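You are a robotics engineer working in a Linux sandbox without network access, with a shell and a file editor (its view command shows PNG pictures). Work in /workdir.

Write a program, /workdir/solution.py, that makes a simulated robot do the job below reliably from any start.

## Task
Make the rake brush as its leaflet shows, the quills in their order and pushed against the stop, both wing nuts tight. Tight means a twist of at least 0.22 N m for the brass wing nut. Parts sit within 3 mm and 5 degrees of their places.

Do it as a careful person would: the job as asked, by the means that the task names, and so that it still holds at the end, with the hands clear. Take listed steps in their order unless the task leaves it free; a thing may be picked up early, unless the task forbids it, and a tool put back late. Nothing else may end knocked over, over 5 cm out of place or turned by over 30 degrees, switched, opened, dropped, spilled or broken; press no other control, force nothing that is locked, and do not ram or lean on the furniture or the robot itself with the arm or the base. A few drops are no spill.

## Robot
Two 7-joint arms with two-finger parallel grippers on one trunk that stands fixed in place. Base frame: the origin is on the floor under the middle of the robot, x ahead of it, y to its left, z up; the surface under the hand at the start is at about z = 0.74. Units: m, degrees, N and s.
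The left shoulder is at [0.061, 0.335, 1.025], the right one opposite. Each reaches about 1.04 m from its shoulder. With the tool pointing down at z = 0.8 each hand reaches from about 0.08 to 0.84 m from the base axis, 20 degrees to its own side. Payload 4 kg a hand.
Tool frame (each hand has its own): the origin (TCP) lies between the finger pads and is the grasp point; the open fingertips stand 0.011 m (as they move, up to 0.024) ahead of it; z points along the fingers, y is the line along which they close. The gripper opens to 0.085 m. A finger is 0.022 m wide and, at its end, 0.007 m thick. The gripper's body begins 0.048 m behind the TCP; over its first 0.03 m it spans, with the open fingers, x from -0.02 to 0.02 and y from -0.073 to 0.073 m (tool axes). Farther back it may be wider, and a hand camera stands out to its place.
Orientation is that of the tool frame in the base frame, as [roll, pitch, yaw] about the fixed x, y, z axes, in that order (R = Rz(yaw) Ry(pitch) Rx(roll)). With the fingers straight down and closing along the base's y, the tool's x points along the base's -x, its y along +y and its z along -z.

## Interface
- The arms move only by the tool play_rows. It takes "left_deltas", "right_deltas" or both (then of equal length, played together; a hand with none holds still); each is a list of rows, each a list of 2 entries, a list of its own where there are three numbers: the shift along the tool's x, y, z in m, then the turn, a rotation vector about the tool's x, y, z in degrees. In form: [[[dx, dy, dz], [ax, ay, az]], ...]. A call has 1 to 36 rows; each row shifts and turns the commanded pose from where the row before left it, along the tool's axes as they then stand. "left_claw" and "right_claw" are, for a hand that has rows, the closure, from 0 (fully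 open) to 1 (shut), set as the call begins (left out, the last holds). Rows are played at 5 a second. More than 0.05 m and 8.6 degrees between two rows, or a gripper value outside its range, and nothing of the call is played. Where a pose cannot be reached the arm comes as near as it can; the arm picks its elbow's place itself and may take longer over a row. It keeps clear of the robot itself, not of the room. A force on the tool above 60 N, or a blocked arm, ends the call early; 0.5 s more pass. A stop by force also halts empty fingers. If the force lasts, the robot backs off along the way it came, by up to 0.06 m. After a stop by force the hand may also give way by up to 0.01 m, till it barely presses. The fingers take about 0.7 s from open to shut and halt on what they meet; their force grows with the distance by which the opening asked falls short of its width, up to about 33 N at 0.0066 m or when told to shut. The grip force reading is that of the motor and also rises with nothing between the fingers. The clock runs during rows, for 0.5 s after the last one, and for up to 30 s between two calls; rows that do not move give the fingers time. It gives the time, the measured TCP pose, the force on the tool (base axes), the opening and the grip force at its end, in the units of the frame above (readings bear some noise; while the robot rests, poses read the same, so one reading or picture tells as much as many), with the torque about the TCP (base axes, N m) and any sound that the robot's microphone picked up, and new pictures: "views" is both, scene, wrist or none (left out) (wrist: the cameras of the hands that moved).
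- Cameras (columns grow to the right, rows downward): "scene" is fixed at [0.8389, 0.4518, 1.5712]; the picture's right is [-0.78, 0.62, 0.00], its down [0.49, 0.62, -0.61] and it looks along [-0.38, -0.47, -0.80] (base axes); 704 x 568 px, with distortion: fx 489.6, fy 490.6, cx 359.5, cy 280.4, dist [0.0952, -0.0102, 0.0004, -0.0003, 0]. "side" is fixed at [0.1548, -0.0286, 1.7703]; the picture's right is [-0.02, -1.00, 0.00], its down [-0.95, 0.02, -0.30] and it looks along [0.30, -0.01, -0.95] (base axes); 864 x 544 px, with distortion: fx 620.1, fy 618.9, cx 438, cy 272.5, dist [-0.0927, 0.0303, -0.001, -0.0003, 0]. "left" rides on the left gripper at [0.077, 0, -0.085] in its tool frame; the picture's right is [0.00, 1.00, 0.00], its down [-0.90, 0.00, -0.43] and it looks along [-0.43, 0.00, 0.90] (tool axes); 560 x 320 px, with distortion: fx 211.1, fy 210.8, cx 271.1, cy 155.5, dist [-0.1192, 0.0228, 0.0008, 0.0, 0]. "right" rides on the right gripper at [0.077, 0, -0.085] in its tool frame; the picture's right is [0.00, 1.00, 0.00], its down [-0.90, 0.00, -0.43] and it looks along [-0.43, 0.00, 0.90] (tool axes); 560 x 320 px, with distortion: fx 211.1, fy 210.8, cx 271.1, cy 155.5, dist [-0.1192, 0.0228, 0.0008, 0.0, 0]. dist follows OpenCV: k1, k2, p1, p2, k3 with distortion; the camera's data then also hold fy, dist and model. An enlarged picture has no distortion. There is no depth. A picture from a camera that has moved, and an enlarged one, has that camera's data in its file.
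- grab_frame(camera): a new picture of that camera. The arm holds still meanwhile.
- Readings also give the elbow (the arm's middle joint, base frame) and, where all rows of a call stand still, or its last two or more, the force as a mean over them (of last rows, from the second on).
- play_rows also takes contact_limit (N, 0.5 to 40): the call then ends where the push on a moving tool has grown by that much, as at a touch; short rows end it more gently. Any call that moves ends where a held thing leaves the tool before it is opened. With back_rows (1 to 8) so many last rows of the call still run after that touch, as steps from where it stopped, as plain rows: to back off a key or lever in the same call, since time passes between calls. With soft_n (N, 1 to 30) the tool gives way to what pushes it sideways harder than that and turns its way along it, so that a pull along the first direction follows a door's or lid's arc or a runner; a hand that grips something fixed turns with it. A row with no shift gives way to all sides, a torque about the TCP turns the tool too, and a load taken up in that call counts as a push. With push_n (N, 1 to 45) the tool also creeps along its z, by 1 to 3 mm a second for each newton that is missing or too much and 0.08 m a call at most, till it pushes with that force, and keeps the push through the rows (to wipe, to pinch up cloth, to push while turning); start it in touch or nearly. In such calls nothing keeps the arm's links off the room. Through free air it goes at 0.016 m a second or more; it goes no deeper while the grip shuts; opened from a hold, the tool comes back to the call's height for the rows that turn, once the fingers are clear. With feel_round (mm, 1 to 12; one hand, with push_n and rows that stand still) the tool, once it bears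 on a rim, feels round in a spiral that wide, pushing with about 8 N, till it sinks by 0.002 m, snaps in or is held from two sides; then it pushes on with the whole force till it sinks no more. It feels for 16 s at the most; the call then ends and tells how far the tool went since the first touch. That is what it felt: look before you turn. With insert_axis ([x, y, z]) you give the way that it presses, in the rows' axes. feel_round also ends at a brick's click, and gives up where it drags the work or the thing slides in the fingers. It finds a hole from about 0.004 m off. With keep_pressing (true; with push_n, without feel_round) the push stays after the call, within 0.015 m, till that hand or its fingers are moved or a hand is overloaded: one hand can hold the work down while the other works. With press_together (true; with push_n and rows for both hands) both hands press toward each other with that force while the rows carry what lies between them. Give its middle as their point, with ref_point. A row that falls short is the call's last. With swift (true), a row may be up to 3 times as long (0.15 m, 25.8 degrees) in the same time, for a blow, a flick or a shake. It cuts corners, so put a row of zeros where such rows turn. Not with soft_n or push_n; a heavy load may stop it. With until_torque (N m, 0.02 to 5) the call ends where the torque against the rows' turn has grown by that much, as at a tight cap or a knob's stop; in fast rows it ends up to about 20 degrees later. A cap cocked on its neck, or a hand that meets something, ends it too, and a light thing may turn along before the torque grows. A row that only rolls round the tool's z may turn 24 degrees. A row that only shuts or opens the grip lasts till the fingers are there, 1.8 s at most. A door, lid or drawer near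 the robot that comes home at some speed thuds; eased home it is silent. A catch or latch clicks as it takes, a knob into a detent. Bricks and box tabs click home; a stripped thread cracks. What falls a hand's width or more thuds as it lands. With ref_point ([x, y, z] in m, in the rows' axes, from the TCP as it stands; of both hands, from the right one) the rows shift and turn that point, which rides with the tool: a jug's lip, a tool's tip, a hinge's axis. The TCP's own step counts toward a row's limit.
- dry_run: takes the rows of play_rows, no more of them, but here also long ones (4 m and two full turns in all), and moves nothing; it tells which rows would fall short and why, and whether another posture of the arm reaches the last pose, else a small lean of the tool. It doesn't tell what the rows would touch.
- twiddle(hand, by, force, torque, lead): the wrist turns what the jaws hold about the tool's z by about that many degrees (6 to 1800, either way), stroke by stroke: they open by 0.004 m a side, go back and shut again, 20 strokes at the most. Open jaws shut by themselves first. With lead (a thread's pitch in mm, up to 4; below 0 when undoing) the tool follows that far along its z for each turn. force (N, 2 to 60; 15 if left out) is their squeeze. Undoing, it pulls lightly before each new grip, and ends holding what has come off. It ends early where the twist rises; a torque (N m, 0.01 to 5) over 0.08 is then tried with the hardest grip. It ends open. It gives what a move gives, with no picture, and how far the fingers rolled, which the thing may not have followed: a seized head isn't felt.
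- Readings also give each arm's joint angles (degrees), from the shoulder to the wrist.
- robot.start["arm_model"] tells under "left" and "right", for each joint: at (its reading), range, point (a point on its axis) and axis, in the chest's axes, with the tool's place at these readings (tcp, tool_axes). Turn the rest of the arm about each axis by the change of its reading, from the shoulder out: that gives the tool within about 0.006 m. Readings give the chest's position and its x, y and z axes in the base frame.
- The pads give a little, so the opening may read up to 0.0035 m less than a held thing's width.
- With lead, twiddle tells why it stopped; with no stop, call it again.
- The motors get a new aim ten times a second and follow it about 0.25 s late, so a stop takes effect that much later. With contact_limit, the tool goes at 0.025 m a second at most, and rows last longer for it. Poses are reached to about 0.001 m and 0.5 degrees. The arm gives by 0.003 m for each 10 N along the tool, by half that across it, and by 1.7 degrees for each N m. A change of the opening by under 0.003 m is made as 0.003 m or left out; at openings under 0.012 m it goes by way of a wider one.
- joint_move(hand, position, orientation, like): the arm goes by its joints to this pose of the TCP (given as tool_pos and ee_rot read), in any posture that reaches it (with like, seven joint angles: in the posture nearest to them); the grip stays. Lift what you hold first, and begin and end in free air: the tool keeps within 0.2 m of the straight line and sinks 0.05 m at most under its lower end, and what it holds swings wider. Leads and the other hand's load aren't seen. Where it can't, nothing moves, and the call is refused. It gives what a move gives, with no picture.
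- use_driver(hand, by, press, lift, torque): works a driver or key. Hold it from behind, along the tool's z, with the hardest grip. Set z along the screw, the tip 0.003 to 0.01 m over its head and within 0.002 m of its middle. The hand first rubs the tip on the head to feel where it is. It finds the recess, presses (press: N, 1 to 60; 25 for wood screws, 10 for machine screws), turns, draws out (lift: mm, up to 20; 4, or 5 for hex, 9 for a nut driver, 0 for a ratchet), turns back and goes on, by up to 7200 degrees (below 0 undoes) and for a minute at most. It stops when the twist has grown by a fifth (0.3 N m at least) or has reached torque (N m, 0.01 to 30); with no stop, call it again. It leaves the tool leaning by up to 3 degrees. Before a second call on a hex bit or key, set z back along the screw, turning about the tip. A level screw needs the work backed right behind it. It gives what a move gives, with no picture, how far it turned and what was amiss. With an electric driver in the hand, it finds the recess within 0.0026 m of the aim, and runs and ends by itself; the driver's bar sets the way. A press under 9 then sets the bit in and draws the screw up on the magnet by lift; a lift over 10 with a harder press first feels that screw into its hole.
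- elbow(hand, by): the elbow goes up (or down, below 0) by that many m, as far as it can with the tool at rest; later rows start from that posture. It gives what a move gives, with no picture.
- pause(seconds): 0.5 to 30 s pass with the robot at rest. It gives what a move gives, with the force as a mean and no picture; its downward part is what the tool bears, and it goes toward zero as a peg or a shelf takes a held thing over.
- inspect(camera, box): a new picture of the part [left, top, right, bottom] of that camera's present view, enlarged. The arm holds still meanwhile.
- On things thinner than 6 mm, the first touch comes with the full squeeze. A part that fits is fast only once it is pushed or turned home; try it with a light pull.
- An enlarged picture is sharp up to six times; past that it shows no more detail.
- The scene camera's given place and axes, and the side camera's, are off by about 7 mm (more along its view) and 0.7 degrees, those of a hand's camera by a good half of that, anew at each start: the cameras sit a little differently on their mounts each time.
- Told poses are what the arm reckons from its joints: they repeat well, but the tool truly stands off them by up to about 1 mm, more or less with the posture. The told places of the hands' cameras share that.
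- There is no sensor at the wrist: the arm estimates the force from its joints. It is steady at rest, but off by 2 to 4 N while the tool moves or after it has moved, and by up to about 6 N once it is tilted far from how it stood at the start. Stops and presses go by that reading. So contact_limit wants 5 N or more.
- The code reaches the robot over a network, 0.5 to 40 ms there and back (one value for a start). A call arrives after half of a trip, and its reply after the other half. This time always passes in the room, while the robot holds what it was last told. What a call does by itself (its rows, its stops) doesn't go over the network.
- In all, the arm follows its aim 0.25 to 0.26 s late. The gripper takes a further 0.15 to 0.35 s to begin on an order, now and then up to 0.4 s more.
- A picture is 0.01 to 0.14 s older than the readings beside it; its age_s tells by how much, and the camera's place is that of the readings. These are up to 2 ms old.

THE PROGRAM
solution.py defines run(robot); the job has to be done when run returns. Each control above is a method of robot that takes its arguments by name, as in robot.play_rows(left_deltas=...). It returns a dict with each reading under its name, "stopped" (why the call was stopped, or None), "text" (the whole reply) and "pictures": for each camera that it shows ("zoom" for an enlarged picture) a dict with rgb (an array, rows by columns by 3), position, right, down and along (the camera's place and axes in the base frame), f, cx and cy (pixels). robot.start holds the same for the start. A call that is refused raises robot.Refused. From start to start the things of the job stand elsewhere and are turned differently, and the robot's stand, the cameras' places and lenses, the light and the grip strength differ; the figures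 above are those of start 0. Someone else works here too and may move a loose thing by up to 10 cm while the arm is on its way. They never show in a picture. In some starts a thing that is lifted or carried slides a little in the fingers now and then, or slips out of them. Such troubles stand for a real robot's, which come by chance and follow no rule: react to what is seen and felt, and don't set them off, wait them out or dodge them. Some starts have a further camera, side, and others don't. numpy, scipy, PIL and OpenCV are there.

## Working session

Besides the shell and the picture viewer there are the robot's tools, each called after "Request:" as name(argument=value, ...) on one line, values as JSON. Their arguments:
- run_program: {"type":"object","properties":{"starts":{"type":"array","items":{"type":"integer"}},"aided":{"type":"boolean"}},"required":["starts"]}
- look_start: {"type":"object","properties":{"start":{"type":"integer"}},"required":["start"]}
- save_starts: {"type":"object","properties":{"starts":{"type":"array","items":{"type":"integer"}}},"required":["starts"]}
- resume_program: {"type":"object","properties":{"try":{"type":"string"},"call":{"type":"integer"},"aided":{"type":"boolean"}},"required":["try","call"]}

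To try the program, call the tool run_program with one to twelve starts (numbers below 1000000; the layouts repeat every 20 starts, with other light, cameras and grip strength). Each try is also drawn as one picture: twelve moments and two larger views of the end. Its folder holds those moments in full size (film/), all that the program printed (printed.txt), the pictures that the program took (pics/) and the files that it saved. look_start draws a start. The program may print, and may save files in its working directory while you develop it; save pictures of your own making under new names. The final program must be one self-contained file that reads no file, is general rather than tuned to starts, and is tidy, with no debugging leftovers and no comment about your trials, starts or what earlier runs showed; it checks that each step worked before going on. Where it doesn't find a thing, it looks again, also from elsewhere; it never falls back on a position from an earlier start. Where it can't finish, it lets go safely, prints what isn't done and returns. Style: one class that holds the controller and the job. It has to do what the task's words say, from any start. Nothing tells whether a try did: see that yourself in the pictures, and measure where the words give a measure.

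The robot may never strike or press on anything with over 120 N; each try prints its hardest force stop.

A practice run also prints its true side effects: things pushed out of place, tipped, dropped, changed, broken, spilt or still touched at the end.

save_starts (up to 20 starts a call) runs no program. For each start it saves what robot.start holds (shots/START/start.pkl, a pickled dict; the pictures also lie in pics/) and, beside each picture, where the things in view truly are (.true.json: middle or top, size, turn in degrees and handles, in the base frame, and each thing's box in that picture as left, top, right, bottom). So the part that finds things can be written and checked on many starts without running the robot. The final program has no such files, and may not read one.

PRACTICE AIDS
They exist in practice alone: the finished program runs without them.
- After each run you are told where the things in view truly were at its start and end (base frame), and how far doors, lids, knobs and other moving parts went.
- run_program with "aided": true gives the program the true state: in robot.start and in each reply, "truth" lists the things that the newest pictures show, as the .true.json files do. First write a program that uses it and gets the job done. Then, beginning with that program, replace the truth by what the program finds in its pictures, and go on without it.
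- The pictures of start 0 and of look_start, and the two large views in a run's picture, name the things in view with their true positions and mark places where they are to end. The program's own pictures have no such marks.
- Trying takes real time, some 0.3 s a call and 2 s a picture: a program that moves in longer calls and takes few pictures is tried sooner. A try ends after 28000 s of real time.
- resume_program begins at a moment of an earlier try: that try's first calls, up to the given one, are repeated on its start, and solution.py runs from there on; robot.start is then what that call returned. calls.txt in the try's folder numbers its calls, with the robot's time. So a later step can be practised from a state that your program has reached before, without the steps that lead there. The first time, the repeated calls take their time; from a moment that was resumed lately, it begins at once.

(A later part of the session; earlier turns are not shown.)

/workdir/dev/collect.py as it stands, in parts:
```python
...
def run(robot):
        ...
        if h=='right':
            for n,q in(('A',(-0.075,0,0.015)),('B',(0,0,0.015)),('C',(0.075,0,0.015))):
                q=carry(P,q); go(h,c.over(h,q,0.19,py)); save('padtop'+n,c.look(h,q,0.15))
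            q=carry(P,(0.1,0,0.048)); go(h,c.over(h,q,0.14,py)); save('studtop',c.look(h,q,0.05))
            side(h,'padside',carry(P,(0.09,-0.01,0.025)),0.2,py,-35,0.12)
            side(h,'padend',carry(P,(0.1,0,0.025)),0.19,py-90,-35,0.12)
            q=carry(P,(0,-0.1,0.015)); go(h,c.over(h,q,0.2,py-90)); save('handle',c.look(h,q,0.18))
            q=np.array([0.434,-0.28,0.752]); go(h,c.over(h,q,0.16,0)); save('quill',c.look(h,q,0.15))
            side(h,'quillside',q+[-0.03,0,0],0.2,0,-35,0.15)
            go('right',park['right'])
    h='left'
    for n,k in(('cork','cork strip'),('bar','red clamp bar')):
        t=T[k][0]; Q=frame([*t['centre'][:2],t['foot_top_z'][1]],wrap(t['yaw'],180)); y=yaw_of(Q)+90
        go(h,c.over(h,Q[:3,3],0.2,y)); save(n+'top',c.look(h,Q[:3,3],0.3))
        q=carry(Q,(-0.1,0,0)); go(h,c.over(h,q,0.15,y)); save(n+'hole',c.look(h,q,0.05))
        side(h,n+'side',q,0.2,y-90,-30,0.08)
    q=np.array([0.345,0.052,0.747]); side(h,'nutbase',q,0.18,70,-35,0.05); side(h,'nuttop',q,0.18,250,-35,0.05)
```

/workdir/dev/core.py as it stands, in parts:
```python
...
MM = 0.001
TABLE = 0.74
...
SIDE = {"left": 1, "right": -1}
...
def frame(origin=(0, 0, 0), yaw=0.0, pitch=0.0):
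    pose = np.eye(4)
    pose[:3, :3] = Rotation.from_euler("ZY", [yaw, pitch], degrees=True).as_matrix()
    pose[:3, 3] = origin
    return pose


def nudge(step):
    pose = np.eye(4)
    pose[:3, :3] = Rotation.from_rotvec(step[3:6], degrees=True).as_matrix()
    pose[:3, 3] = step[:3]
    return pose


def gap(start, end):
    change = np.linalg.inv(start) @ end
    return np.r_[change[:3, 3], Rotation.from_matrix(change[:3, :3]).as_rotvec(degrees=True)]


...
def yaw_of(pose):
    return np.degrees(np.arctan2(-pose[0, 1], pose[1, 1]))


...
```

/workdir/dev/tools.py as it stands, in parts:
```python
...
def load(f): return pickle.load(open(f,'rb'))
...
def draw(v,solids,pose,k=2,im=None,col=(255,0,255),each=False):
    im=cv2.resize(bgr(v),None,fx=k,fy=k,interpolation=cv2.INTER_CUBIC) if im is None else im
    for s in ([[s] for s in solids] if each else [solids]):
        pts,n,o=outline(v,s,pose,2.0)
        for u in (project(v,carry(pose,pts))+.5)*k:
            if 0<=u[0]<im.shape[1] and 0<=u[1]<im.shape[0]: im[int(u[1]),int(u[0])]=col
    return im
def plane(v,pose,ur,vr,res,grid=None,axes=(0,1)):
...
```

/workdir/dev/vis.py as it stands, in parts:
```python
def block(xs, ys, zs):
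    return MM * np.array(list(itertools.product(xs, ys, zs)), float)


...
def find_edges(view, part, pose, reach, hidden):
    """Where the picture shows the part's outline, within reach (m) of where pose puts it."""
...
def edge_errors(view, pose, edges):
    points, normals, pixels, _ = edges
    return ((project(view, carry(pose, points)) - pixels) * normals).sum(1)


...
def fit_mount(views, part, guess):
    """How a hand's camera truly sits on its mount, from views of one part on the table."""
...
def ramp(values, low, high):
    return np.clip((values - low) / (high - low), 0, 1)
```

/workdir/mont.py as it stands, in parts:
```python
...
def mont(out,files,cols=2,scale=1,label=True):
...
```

View /workdir/v/a.png

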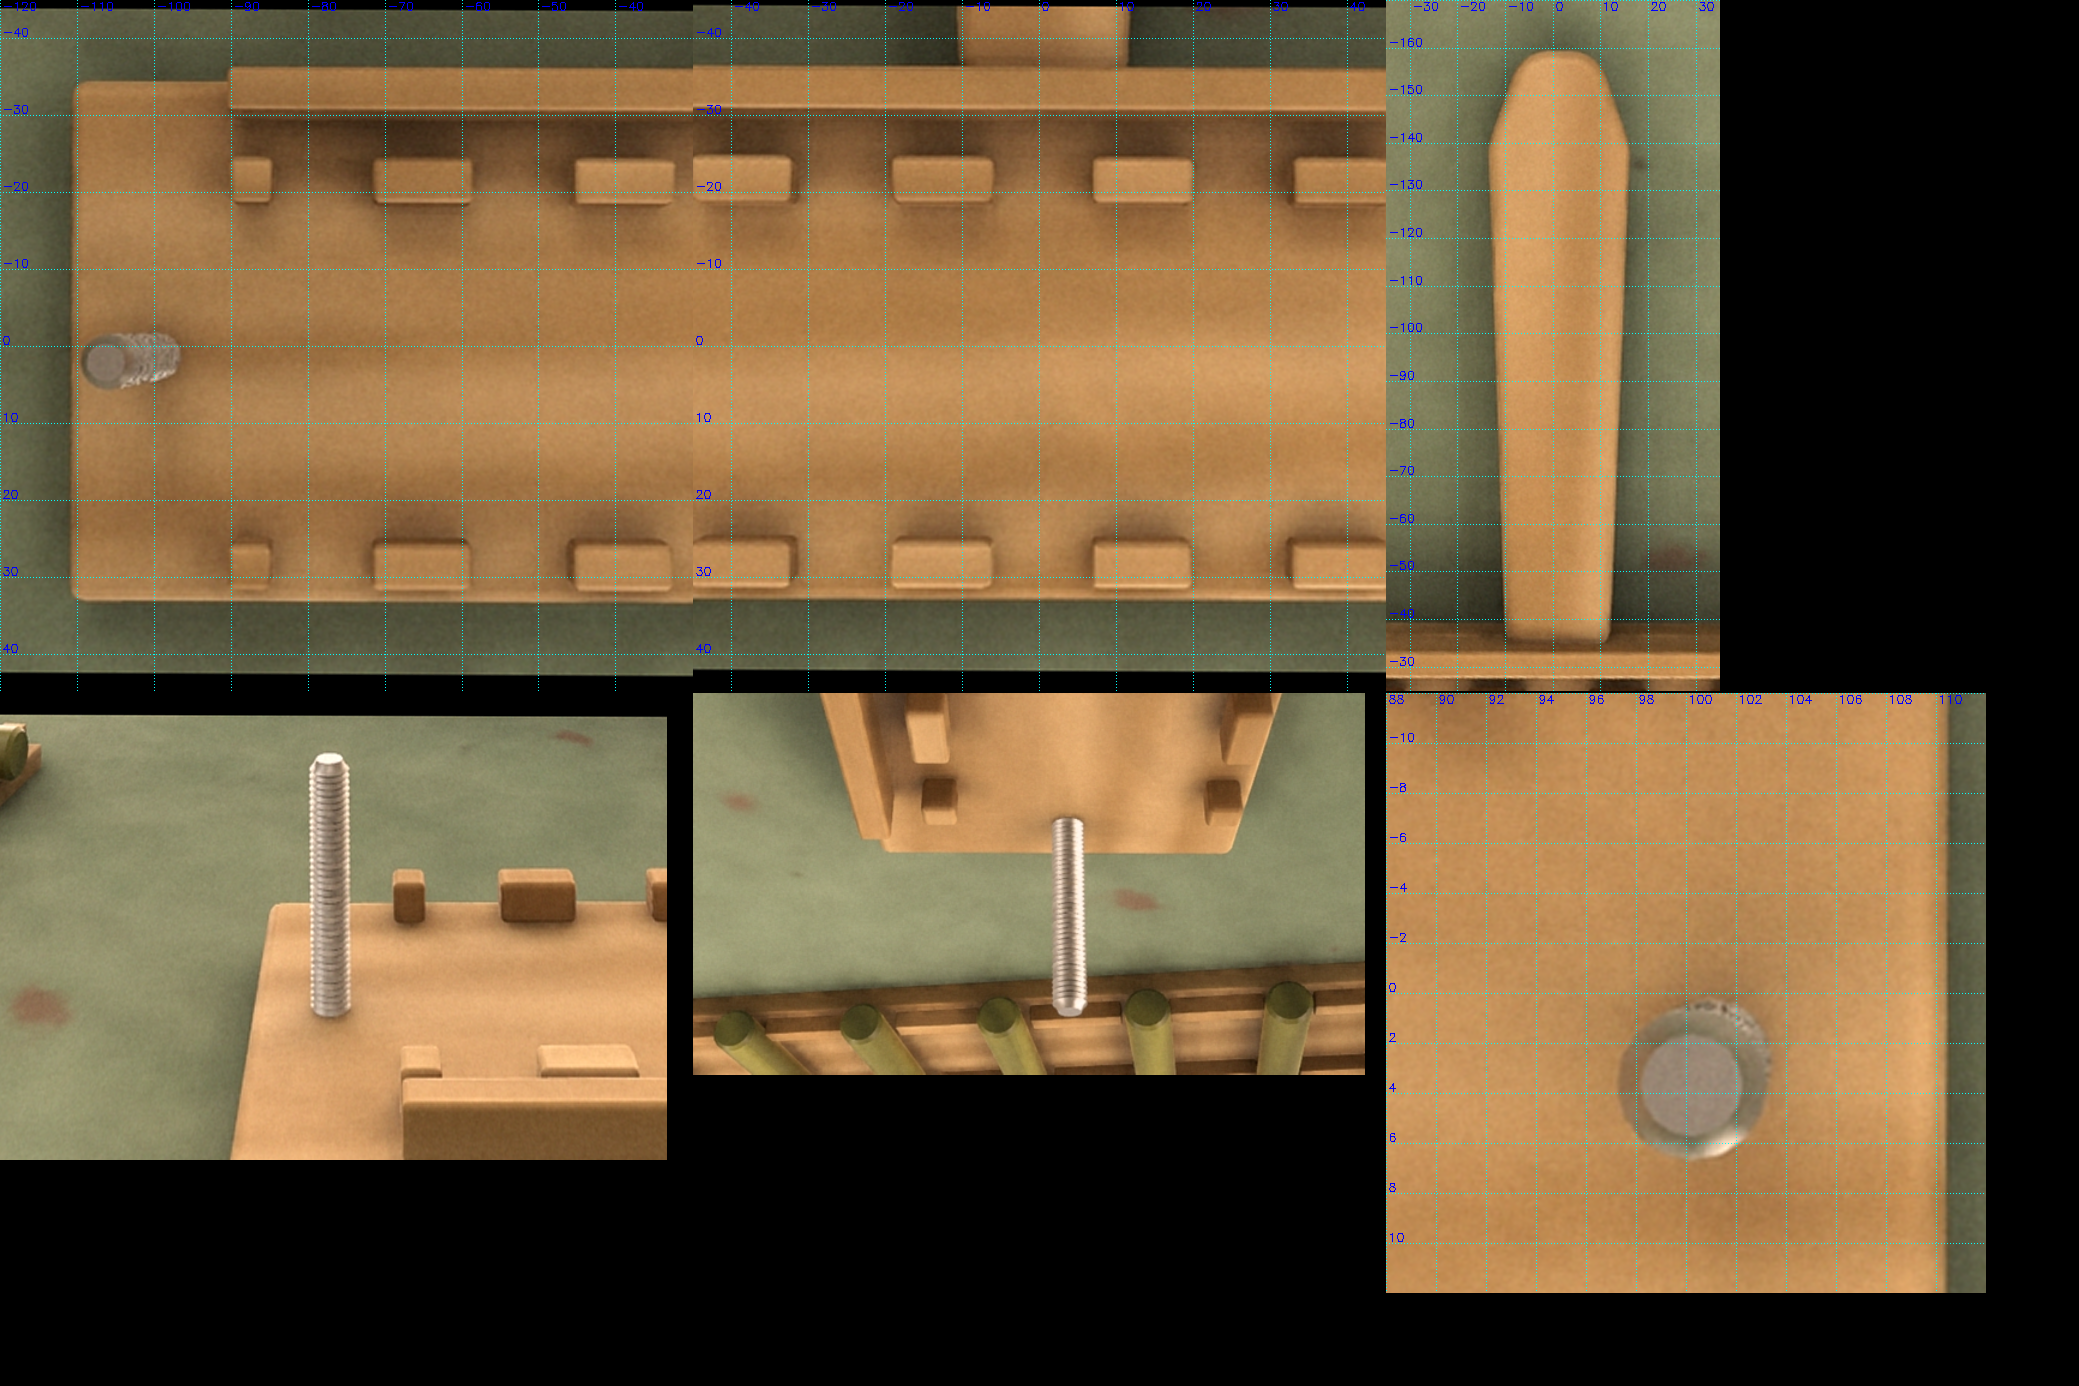

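```bash
cd /workdir/dev; cat > m2.py <<'E'
for f in('core','vis','tools'): exec(open(f'/workdir/dev/{f}.py').read())
R='/workdir/runs/006_start0/'
def wood(v):
    g=v.rgb.astype(np.float32)+4; r=np.log(g[...,0]/g[...,1]); t=np.percentile(r,25)
    return ramp(r-t,0.08,0.34).astype(np.float32)
HANDLE=MM*np.array([(s*x,y,z) for s in(-1,1) for x,y in((11,-39),(15,-143),(10,-159),(4,-164)) for z in(0,16)])
TEETH=[block((max(x-6.3,-89.7),min(x+6.3,89.7)),(y-3,y+3),(10,16)) for x in range(-91,92,26) for y in(-25,25)]
STUDS=[np.vstack([rod(2,3,(10,47),(x,0)),rod(2,2,(48,),(x,0))]) for x in(-100,100)]
PAD=SimpleNamespace(solids=[block((-112,112),(-39,31),(0,10)),block((-90,90),(-39,-33),(10,20)),HANDLE],trim=TEETH+STUDS,score=wood)
E={};PP={}
for h in SIDE:
    vs=[load(R+f'cal_{h}{i}.pkl') for i in range(5)]
    g=frame((0.496,-0.022,TABLE),-100)@frame((0,0.0665,0))
    e,p,sh=fit_mount(vs,PAD,g); E[h]=e;PP[h]=p
    d=gap(np.eye(4),e); print(h,d[:3]*1e3,d[3:],p[:3,3],yaw_of(p),np.round(sh,2))
    for v in vs:
        q,s=fit([v],PAD,p,(5,5,5,0,0,3)); d=gap(p,q); print('   ',np.round(d[:3]*1e3,2),d[5].round(2),round(s,2))
def L(n):
    v=load(R+n+'.pkl'); v.pose=v.told@E[v.hand]; return v
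if __name__=='__main__':
    P=PP['right']
    mont('/workdir/v/a.png',[draw(L(n),PAD.solids+PAD.trim,P,1.8,each=True) for n in('cal_right3','cal_right1','padside','padend')],2)
E
python3 m2.py
```

```text
left [ 0.7982 -3.6085  1.6313] [ 0.1128 -0.0467  0.0826] [ 0.5605 -0.0339  0.74  ] -100.50176324072613 [0.83 0.76 0.74 0.75 0.84]
    [0.03 0.   0.13] -0.01 0.83
    [-0.01  0.15 -0.12] -0.06 0.69
    [0.1  0.05 0.41] -0.02 0.77
    [-0.09 -0.14  0.78] -0.01 0.79
    [-0.01 -0.01 -0.13] 0.01 0.85
right [-2.6617 -1.4048  1.5809] [-0.3771 -0.2651 -0.0623] [ 0.5628 -0.0333  0.74  ] -100.6507916802265 [0.82 0.64 0.8  0.75 0.78]
    [ 0.09 -0.2   0.02] -0.01 0.73
    [ 0.42 -0.24  0.41] -0.14 0.68
    [0.03 0.07 0.12] 0.03 0.83
    [ 0.44 -0.26  0.25] -0.18 0.69
    [-0.18  0.04 -0.1 ] 0.01 0.8
```

View /workdir/v/a.png

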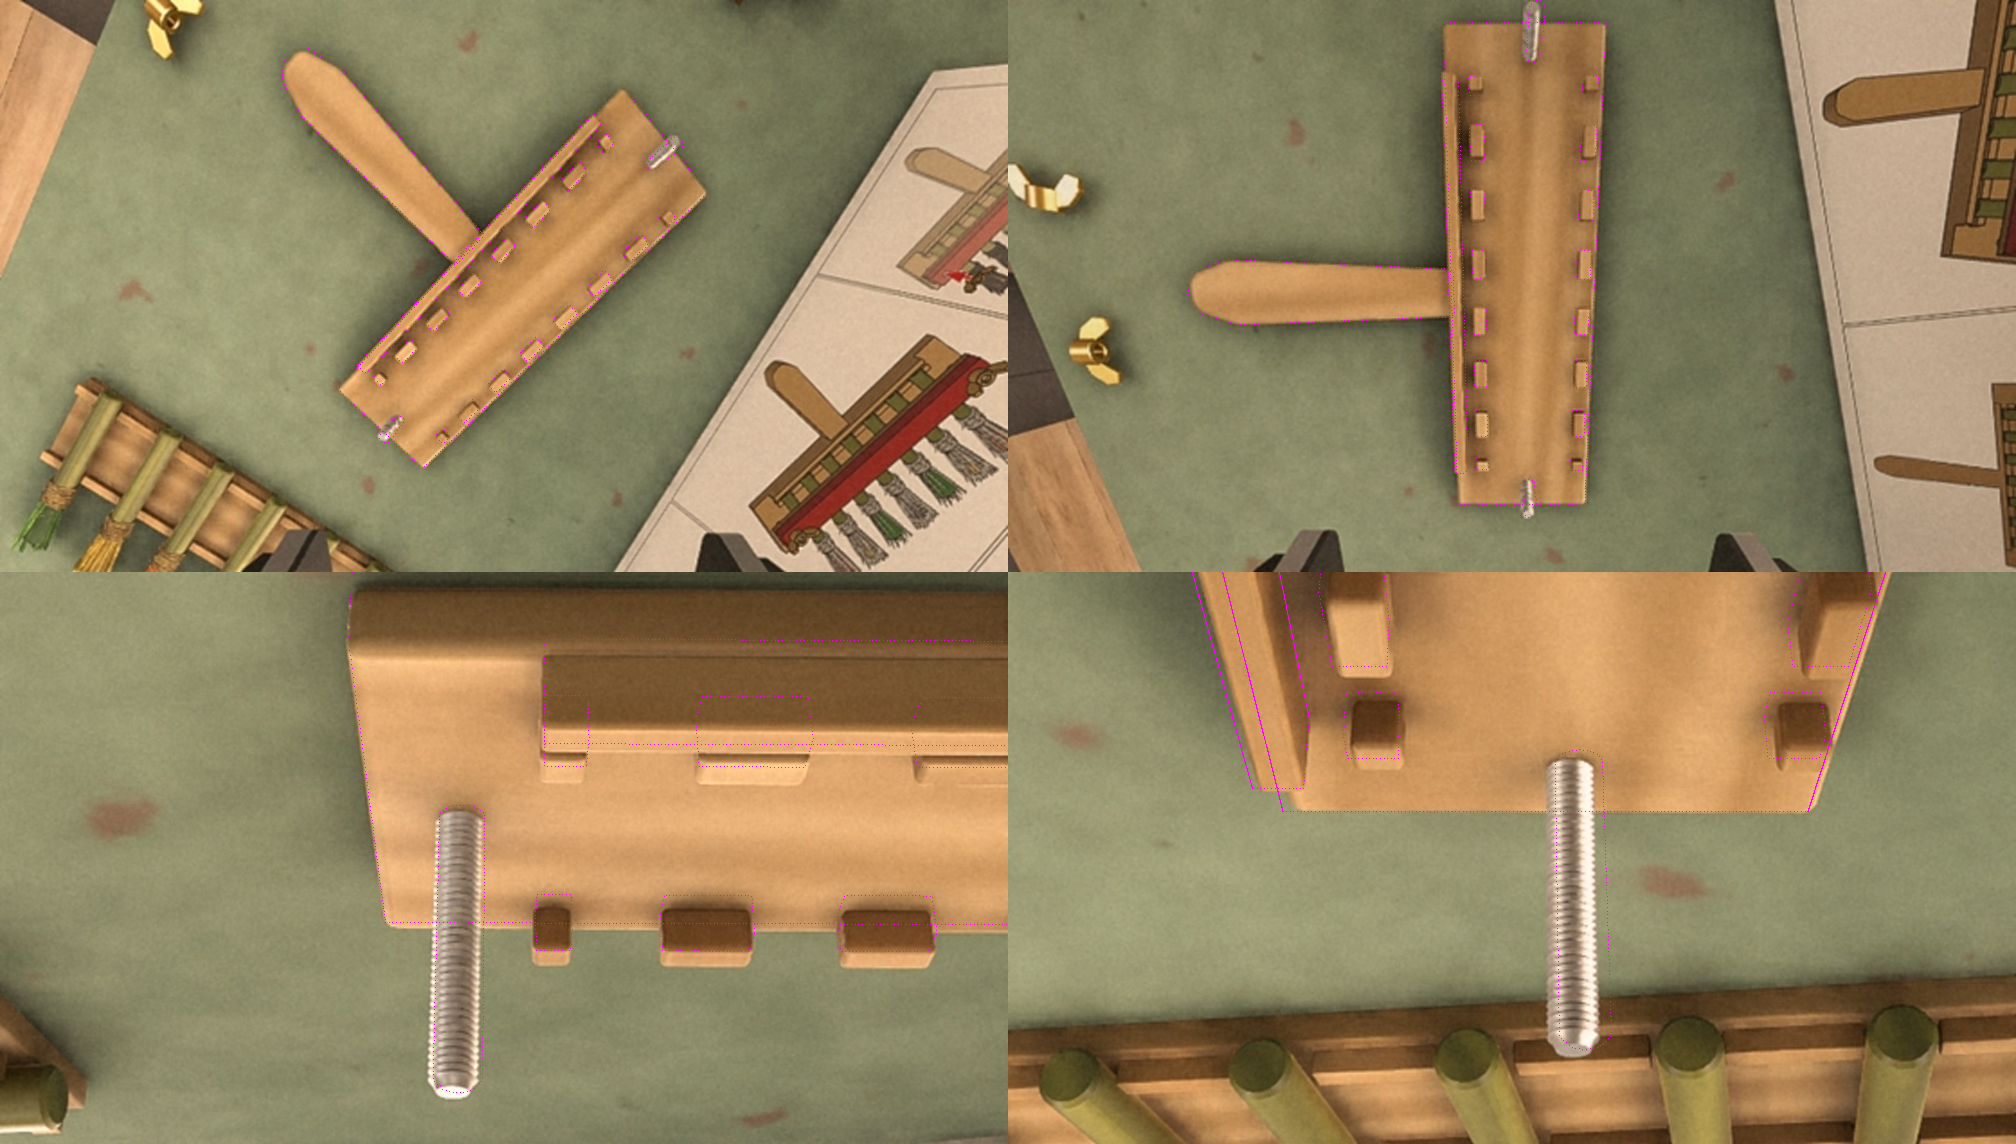

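```bash
cd /workdir/dev; cat > m3.py <<'E'
for f in('core','vis','tools'): exec(open(f'/workdir/dev/{f}.py').read())
R='/workdir/runs/006_start0/'
def wood(v):
    g=v.rgb.astype(np.float32)+4; r=np.log(g[...,0]/g[...,1])
    return ramp(r-v.tr,0.06,0.32).astype(np.float32)
def steel(v):
    g=v.rgb.astype(np.float32)+4; b=np.log(g[...,2]/g[...,1])
    return ramp(b-v.tb,-0.05,0.2).astype(np.float32)
names=['y0','y1','th','bev','railz','raily','hw0','hw1','hy1','hz','hy2','hw2','hy3','hw3','sx','sz']
d0=np.array([-39,31,12,.6,22,-39,11,15,-143,16,-159,10,-164,4,100,48.])
def model(d):
    y0,y1,th,bev,rz,ry,hw0,hw1,hy1,hz,hy2,hw2,hy3,hw3,sx,sz=d
    head=np.vstack([block((-112,112),(y0,y1),(bev,th-bev)),block((-112+bev,112-bev),(y0+bev,y1-bev),(0,th))])
    H=MM*np.array([(s*x,y,z) for s in(-1,1) for x,y in((hw0,-39),(hw1,hy1),(hw2,hy2),(hw3,hy3)) for z in(1,hz)])
    T=[block((max(x-6.3,-89.7),min(x+6.3,89.7)),(y-3,y+3),(th,th+6)) for x in range(-91,92,26) for y in(-25,25)]
    S=[np.vstack([rod(2,3,(th,sz-1),(x,0)),rod(2,2,(sz,),(x,0))]) for x in(-sx,sx)]
    return SimpleNamespace(solids=[head,block((-90,90),(ry,-33),(th,rz)),H],trim=T+S,score=wood),SimpleNamespace(solids=S,trim=[],score=steel)
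if __name__=='__main__':
  E={};V=[]
  for h in SIDE:
    vs=[load(R+f'cal_{h}{i}.pkl') for i in range(5)]
    g=vs[3].rgb.astype(np.float32)+4; r=np.log(g[...,0]/g[...,1]); m=r<np.percentile(r,45); tr=np.median(r[m]); tb=np.median(np.log(g[...,2]/g[...,1])[m])
    ex=[load(R+n+'.pkl') for n in('padtopA','padtopB','padtopC','studtop','padside','padend','handle')] if h=='right' else []
    for v in vs+ex: v.tr,v.tb=tr,tb
    e,p,sh=fit_mount(vs,model(d0)[0],frame((0.496,-0.022,TABLE),-100)@frame((0,0.0665,0))); E[h]=e
    x=gap(np.eye(4),e); print(h,x[:3]*1e3,x[3:],p[:3,3],yaw_of(p),np.round(sh,2))
    for v in vs+ex: v.pose=v.told@e; v.P=p; V.append(v)
  pickle.dump((E,[v.P for v in V]),open('cal0.pkl','wb'))
  d=d0.copy(); X=np.zeros((len(V),6)); sp=np.array([.001,.001,.001,.1,.1,.2])
  def bary(solids,pts):
    # express each outline point as a mix of two vertices
    A=np.vstack(solids); off=np.cumsum([0]+[len(s) for s in solids]); out=[]
    I=np.array([(i,j) for a,b in zip(off,off[1:]) for i in range(a,b) for j in range(i+1,b)]); a=A[I[:,0]];e=A[I[:,1]]-a; L=(e*e).sum(1)+1e-15
    for p in pts:
        s=(((p-a)*e).sum(1)/L).clip(0,1); k=np.linalg.norm(a+s[:,None]*e-p,axis=1).argmin(); out.append((*I[k],s[k]))
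    return np.array(out).reshape(-1,3)
  for reach in(2.5,1.5,1,1):
    M=model(d); ed=[[find_edges(v,m,v.P@nudge(x*sp),reach*MM,[]) for m in M] for v,x in zip(V,X)]
    B=[[bary(m.solids,e[0]) for m,e in zip(M,es)] for es in ed]
    def res(z):
        M=[np.vstack(m.solids) for m in model(z[:len(d)])]; o=[(z[:len(d)]-d0)/3,z[len(d):]*3]
        for v,x,es,bs in zip(V,z[len(d):].reshape(-1,6),ed,B):
            P=v.P@nudge(x*sp)
            for A,e,b in zip(M,es,bs):
                o.append(edge_errors(v,P,(A[b[:,0].astype(int)]*(1-b[:,2:])+A[b[:,1].astype(int)]*b[:,2:],*e[1:])))
        return np.concatenate(o)
    z=least_squares(res,np.r_[d,X.ravel()],loss='cauchy',f_scale=.7,max_nfev=15).x; d=z[:len(d)];X=z[len(d):].reshape(-1,6)
    print(dict(zip(names,d.round(2).tolist())))
  print((X*sp*[1e3,1e3,1e3,1,1,1]).round(2))
  o=[]
  for i in(10,14,15):
    M=model(d); o.append(draw(V[i],M[0].solids+M[0].trim,V[i].P@nudge(X[i]*sp),1.2,each=True))
  def L(n):
    v=load(R+n+'.pkl'); v.pose=v.told@E[v.hand]; return v
  o+=[plane(L('corkhole'),frame((0.481,0.167,.758),5),(-116,-86),(-13,13),.065,2),plane(L('barhole'),frame((0.612,0.309,.752),3),(-116,-86),(-13,13),.065,2)]
  o+=[cv2.resize(bgr(L(n)),None,fx=1.2,fy=1.2) for n in('corkside','barside','nutbase','nuttop','quillside')]
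  o+=[plane(L('quill'),frame((0.434,-0.281,.752),88),(-70,70),(-15,15),.21,10)]
  mont('/workdir/v/a.png',o,3)
E
time python3 m3.py
```

```text
left [ 0.9252 -3.3628  0.506 ] [ 0.0949 -0.0945  0.1561] [ 0.5606 -0.0339  0.74  ] -100.58595823059052 [0.82 0.72 0.73 0.63 0.77]
right [-2.4992 -1.0241  0.3695] [-0.3452 -0.3096 -0.0283] [ 0.5628 -0.0333  0.74  ] -100.68043201451906 [0.82 0.67 0.73 0.63 0.73]
{'y0': -37.03, 'y1': 33.15, 'th': 13.14, 'bev': 2.24, 'railz': 21.99, 'raily': -37.21, 'hw0': 11.68, 'hw1': 15.23, 'hy1': -142.94, 'hz': 13.52, 'hy2': -159.2, 'hw2': 9.58, 'hy3': -163.22, 'hw3': 3.97, 'sx': 99.96, 'sz': 48.92}
{'y0': -37.17, 'y1': 33.13, 'th': 12.96, 'bev': 1.97, 'railz': 21.68, 'raily': -37.33, 'hw0': 11.95, 'hw1': 15.6, 'hy1': -144.62, 'hz': 9.38, 'hy2': -161.82, 'hw2': 9.61, 'hy3': -165.43, 'hw3': 4.5, 'sx': 99.95, 'sz': 49.49}
{'y0': -37.2, 'y1': 33.11, 'th': 12.97, 'bev': 1.86, 'railz': 21.65, 'raily': -37.38, 'hw0': 12.0, 'hw1': 15.69, 'hy1': -145.03, 'hz': 8.62, 'hy2': -162.4, 'hw2': 9.58, 'hy3': -165.93, 'hw3': 4.5, 'sx': 99.96, 'sz': 49.93}
{'y0': -37.21, 'y1': 33.1, 'th': 12.96, 'bev': 1.87, 'railz': 21.62, 'raily': -37.39, 'hw0': 12.02, 'hw1': 15.68, 'hy1': -145.1, 'hz': 8.5, 'hy2': -162.36, 'hw2': 9.6, 'hy3': -165.95, 'hw3': 4.49, 'sx': 99.96, 'sz': 50.15}
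[[ 0.01 -1.83  0.04 -0.   -0.   -0.01]
 [-0.04 -1.81  0.18 -0.    0.   -0.01]
 [ 0.06 -1.85  0.21 -0.    0.    0.  ]
 [-0.05 -1.48  0.67  0.   -0.   -0.  ]
 [ 0.05 -1.84 -0.17 -0.    0.    0.02]
 [-0.05 -2.02 -0.04  0.    0.    0.01]
 [ 0.09 -1.91  0.29 -0.    0.   -0.01]
 [ 0.1  -1.77  0.08 -0.    0.01  0.03]
 [ 0.24 -1.64  0.03  0.    0.   -0.03]
 [-0.26 -1.76 -0.    0.   -0.01  0.02]
 [-0.7  -2.6  -0.86  0.   -0.01  0.04]
 [-0.   -2.73 -1.57  0.    0.    0.03]
 [-0.13 -1.43 -1.6   0.    0.    0.01]
 [-0.4  -0.48 -0.13  0.    0.01 -0.  ]
 [ 0.45 -0.05 -1.29 -0.01  0.28  0.01]
 [ 0.1  -1.26 -0.45  0.47  0.59  0.17]
 [ 1.19 -0.28 -1.85  0.   -0.    0.01]]
real	0m15.456s
user	0m22.482s
sys	0m0.266s
```

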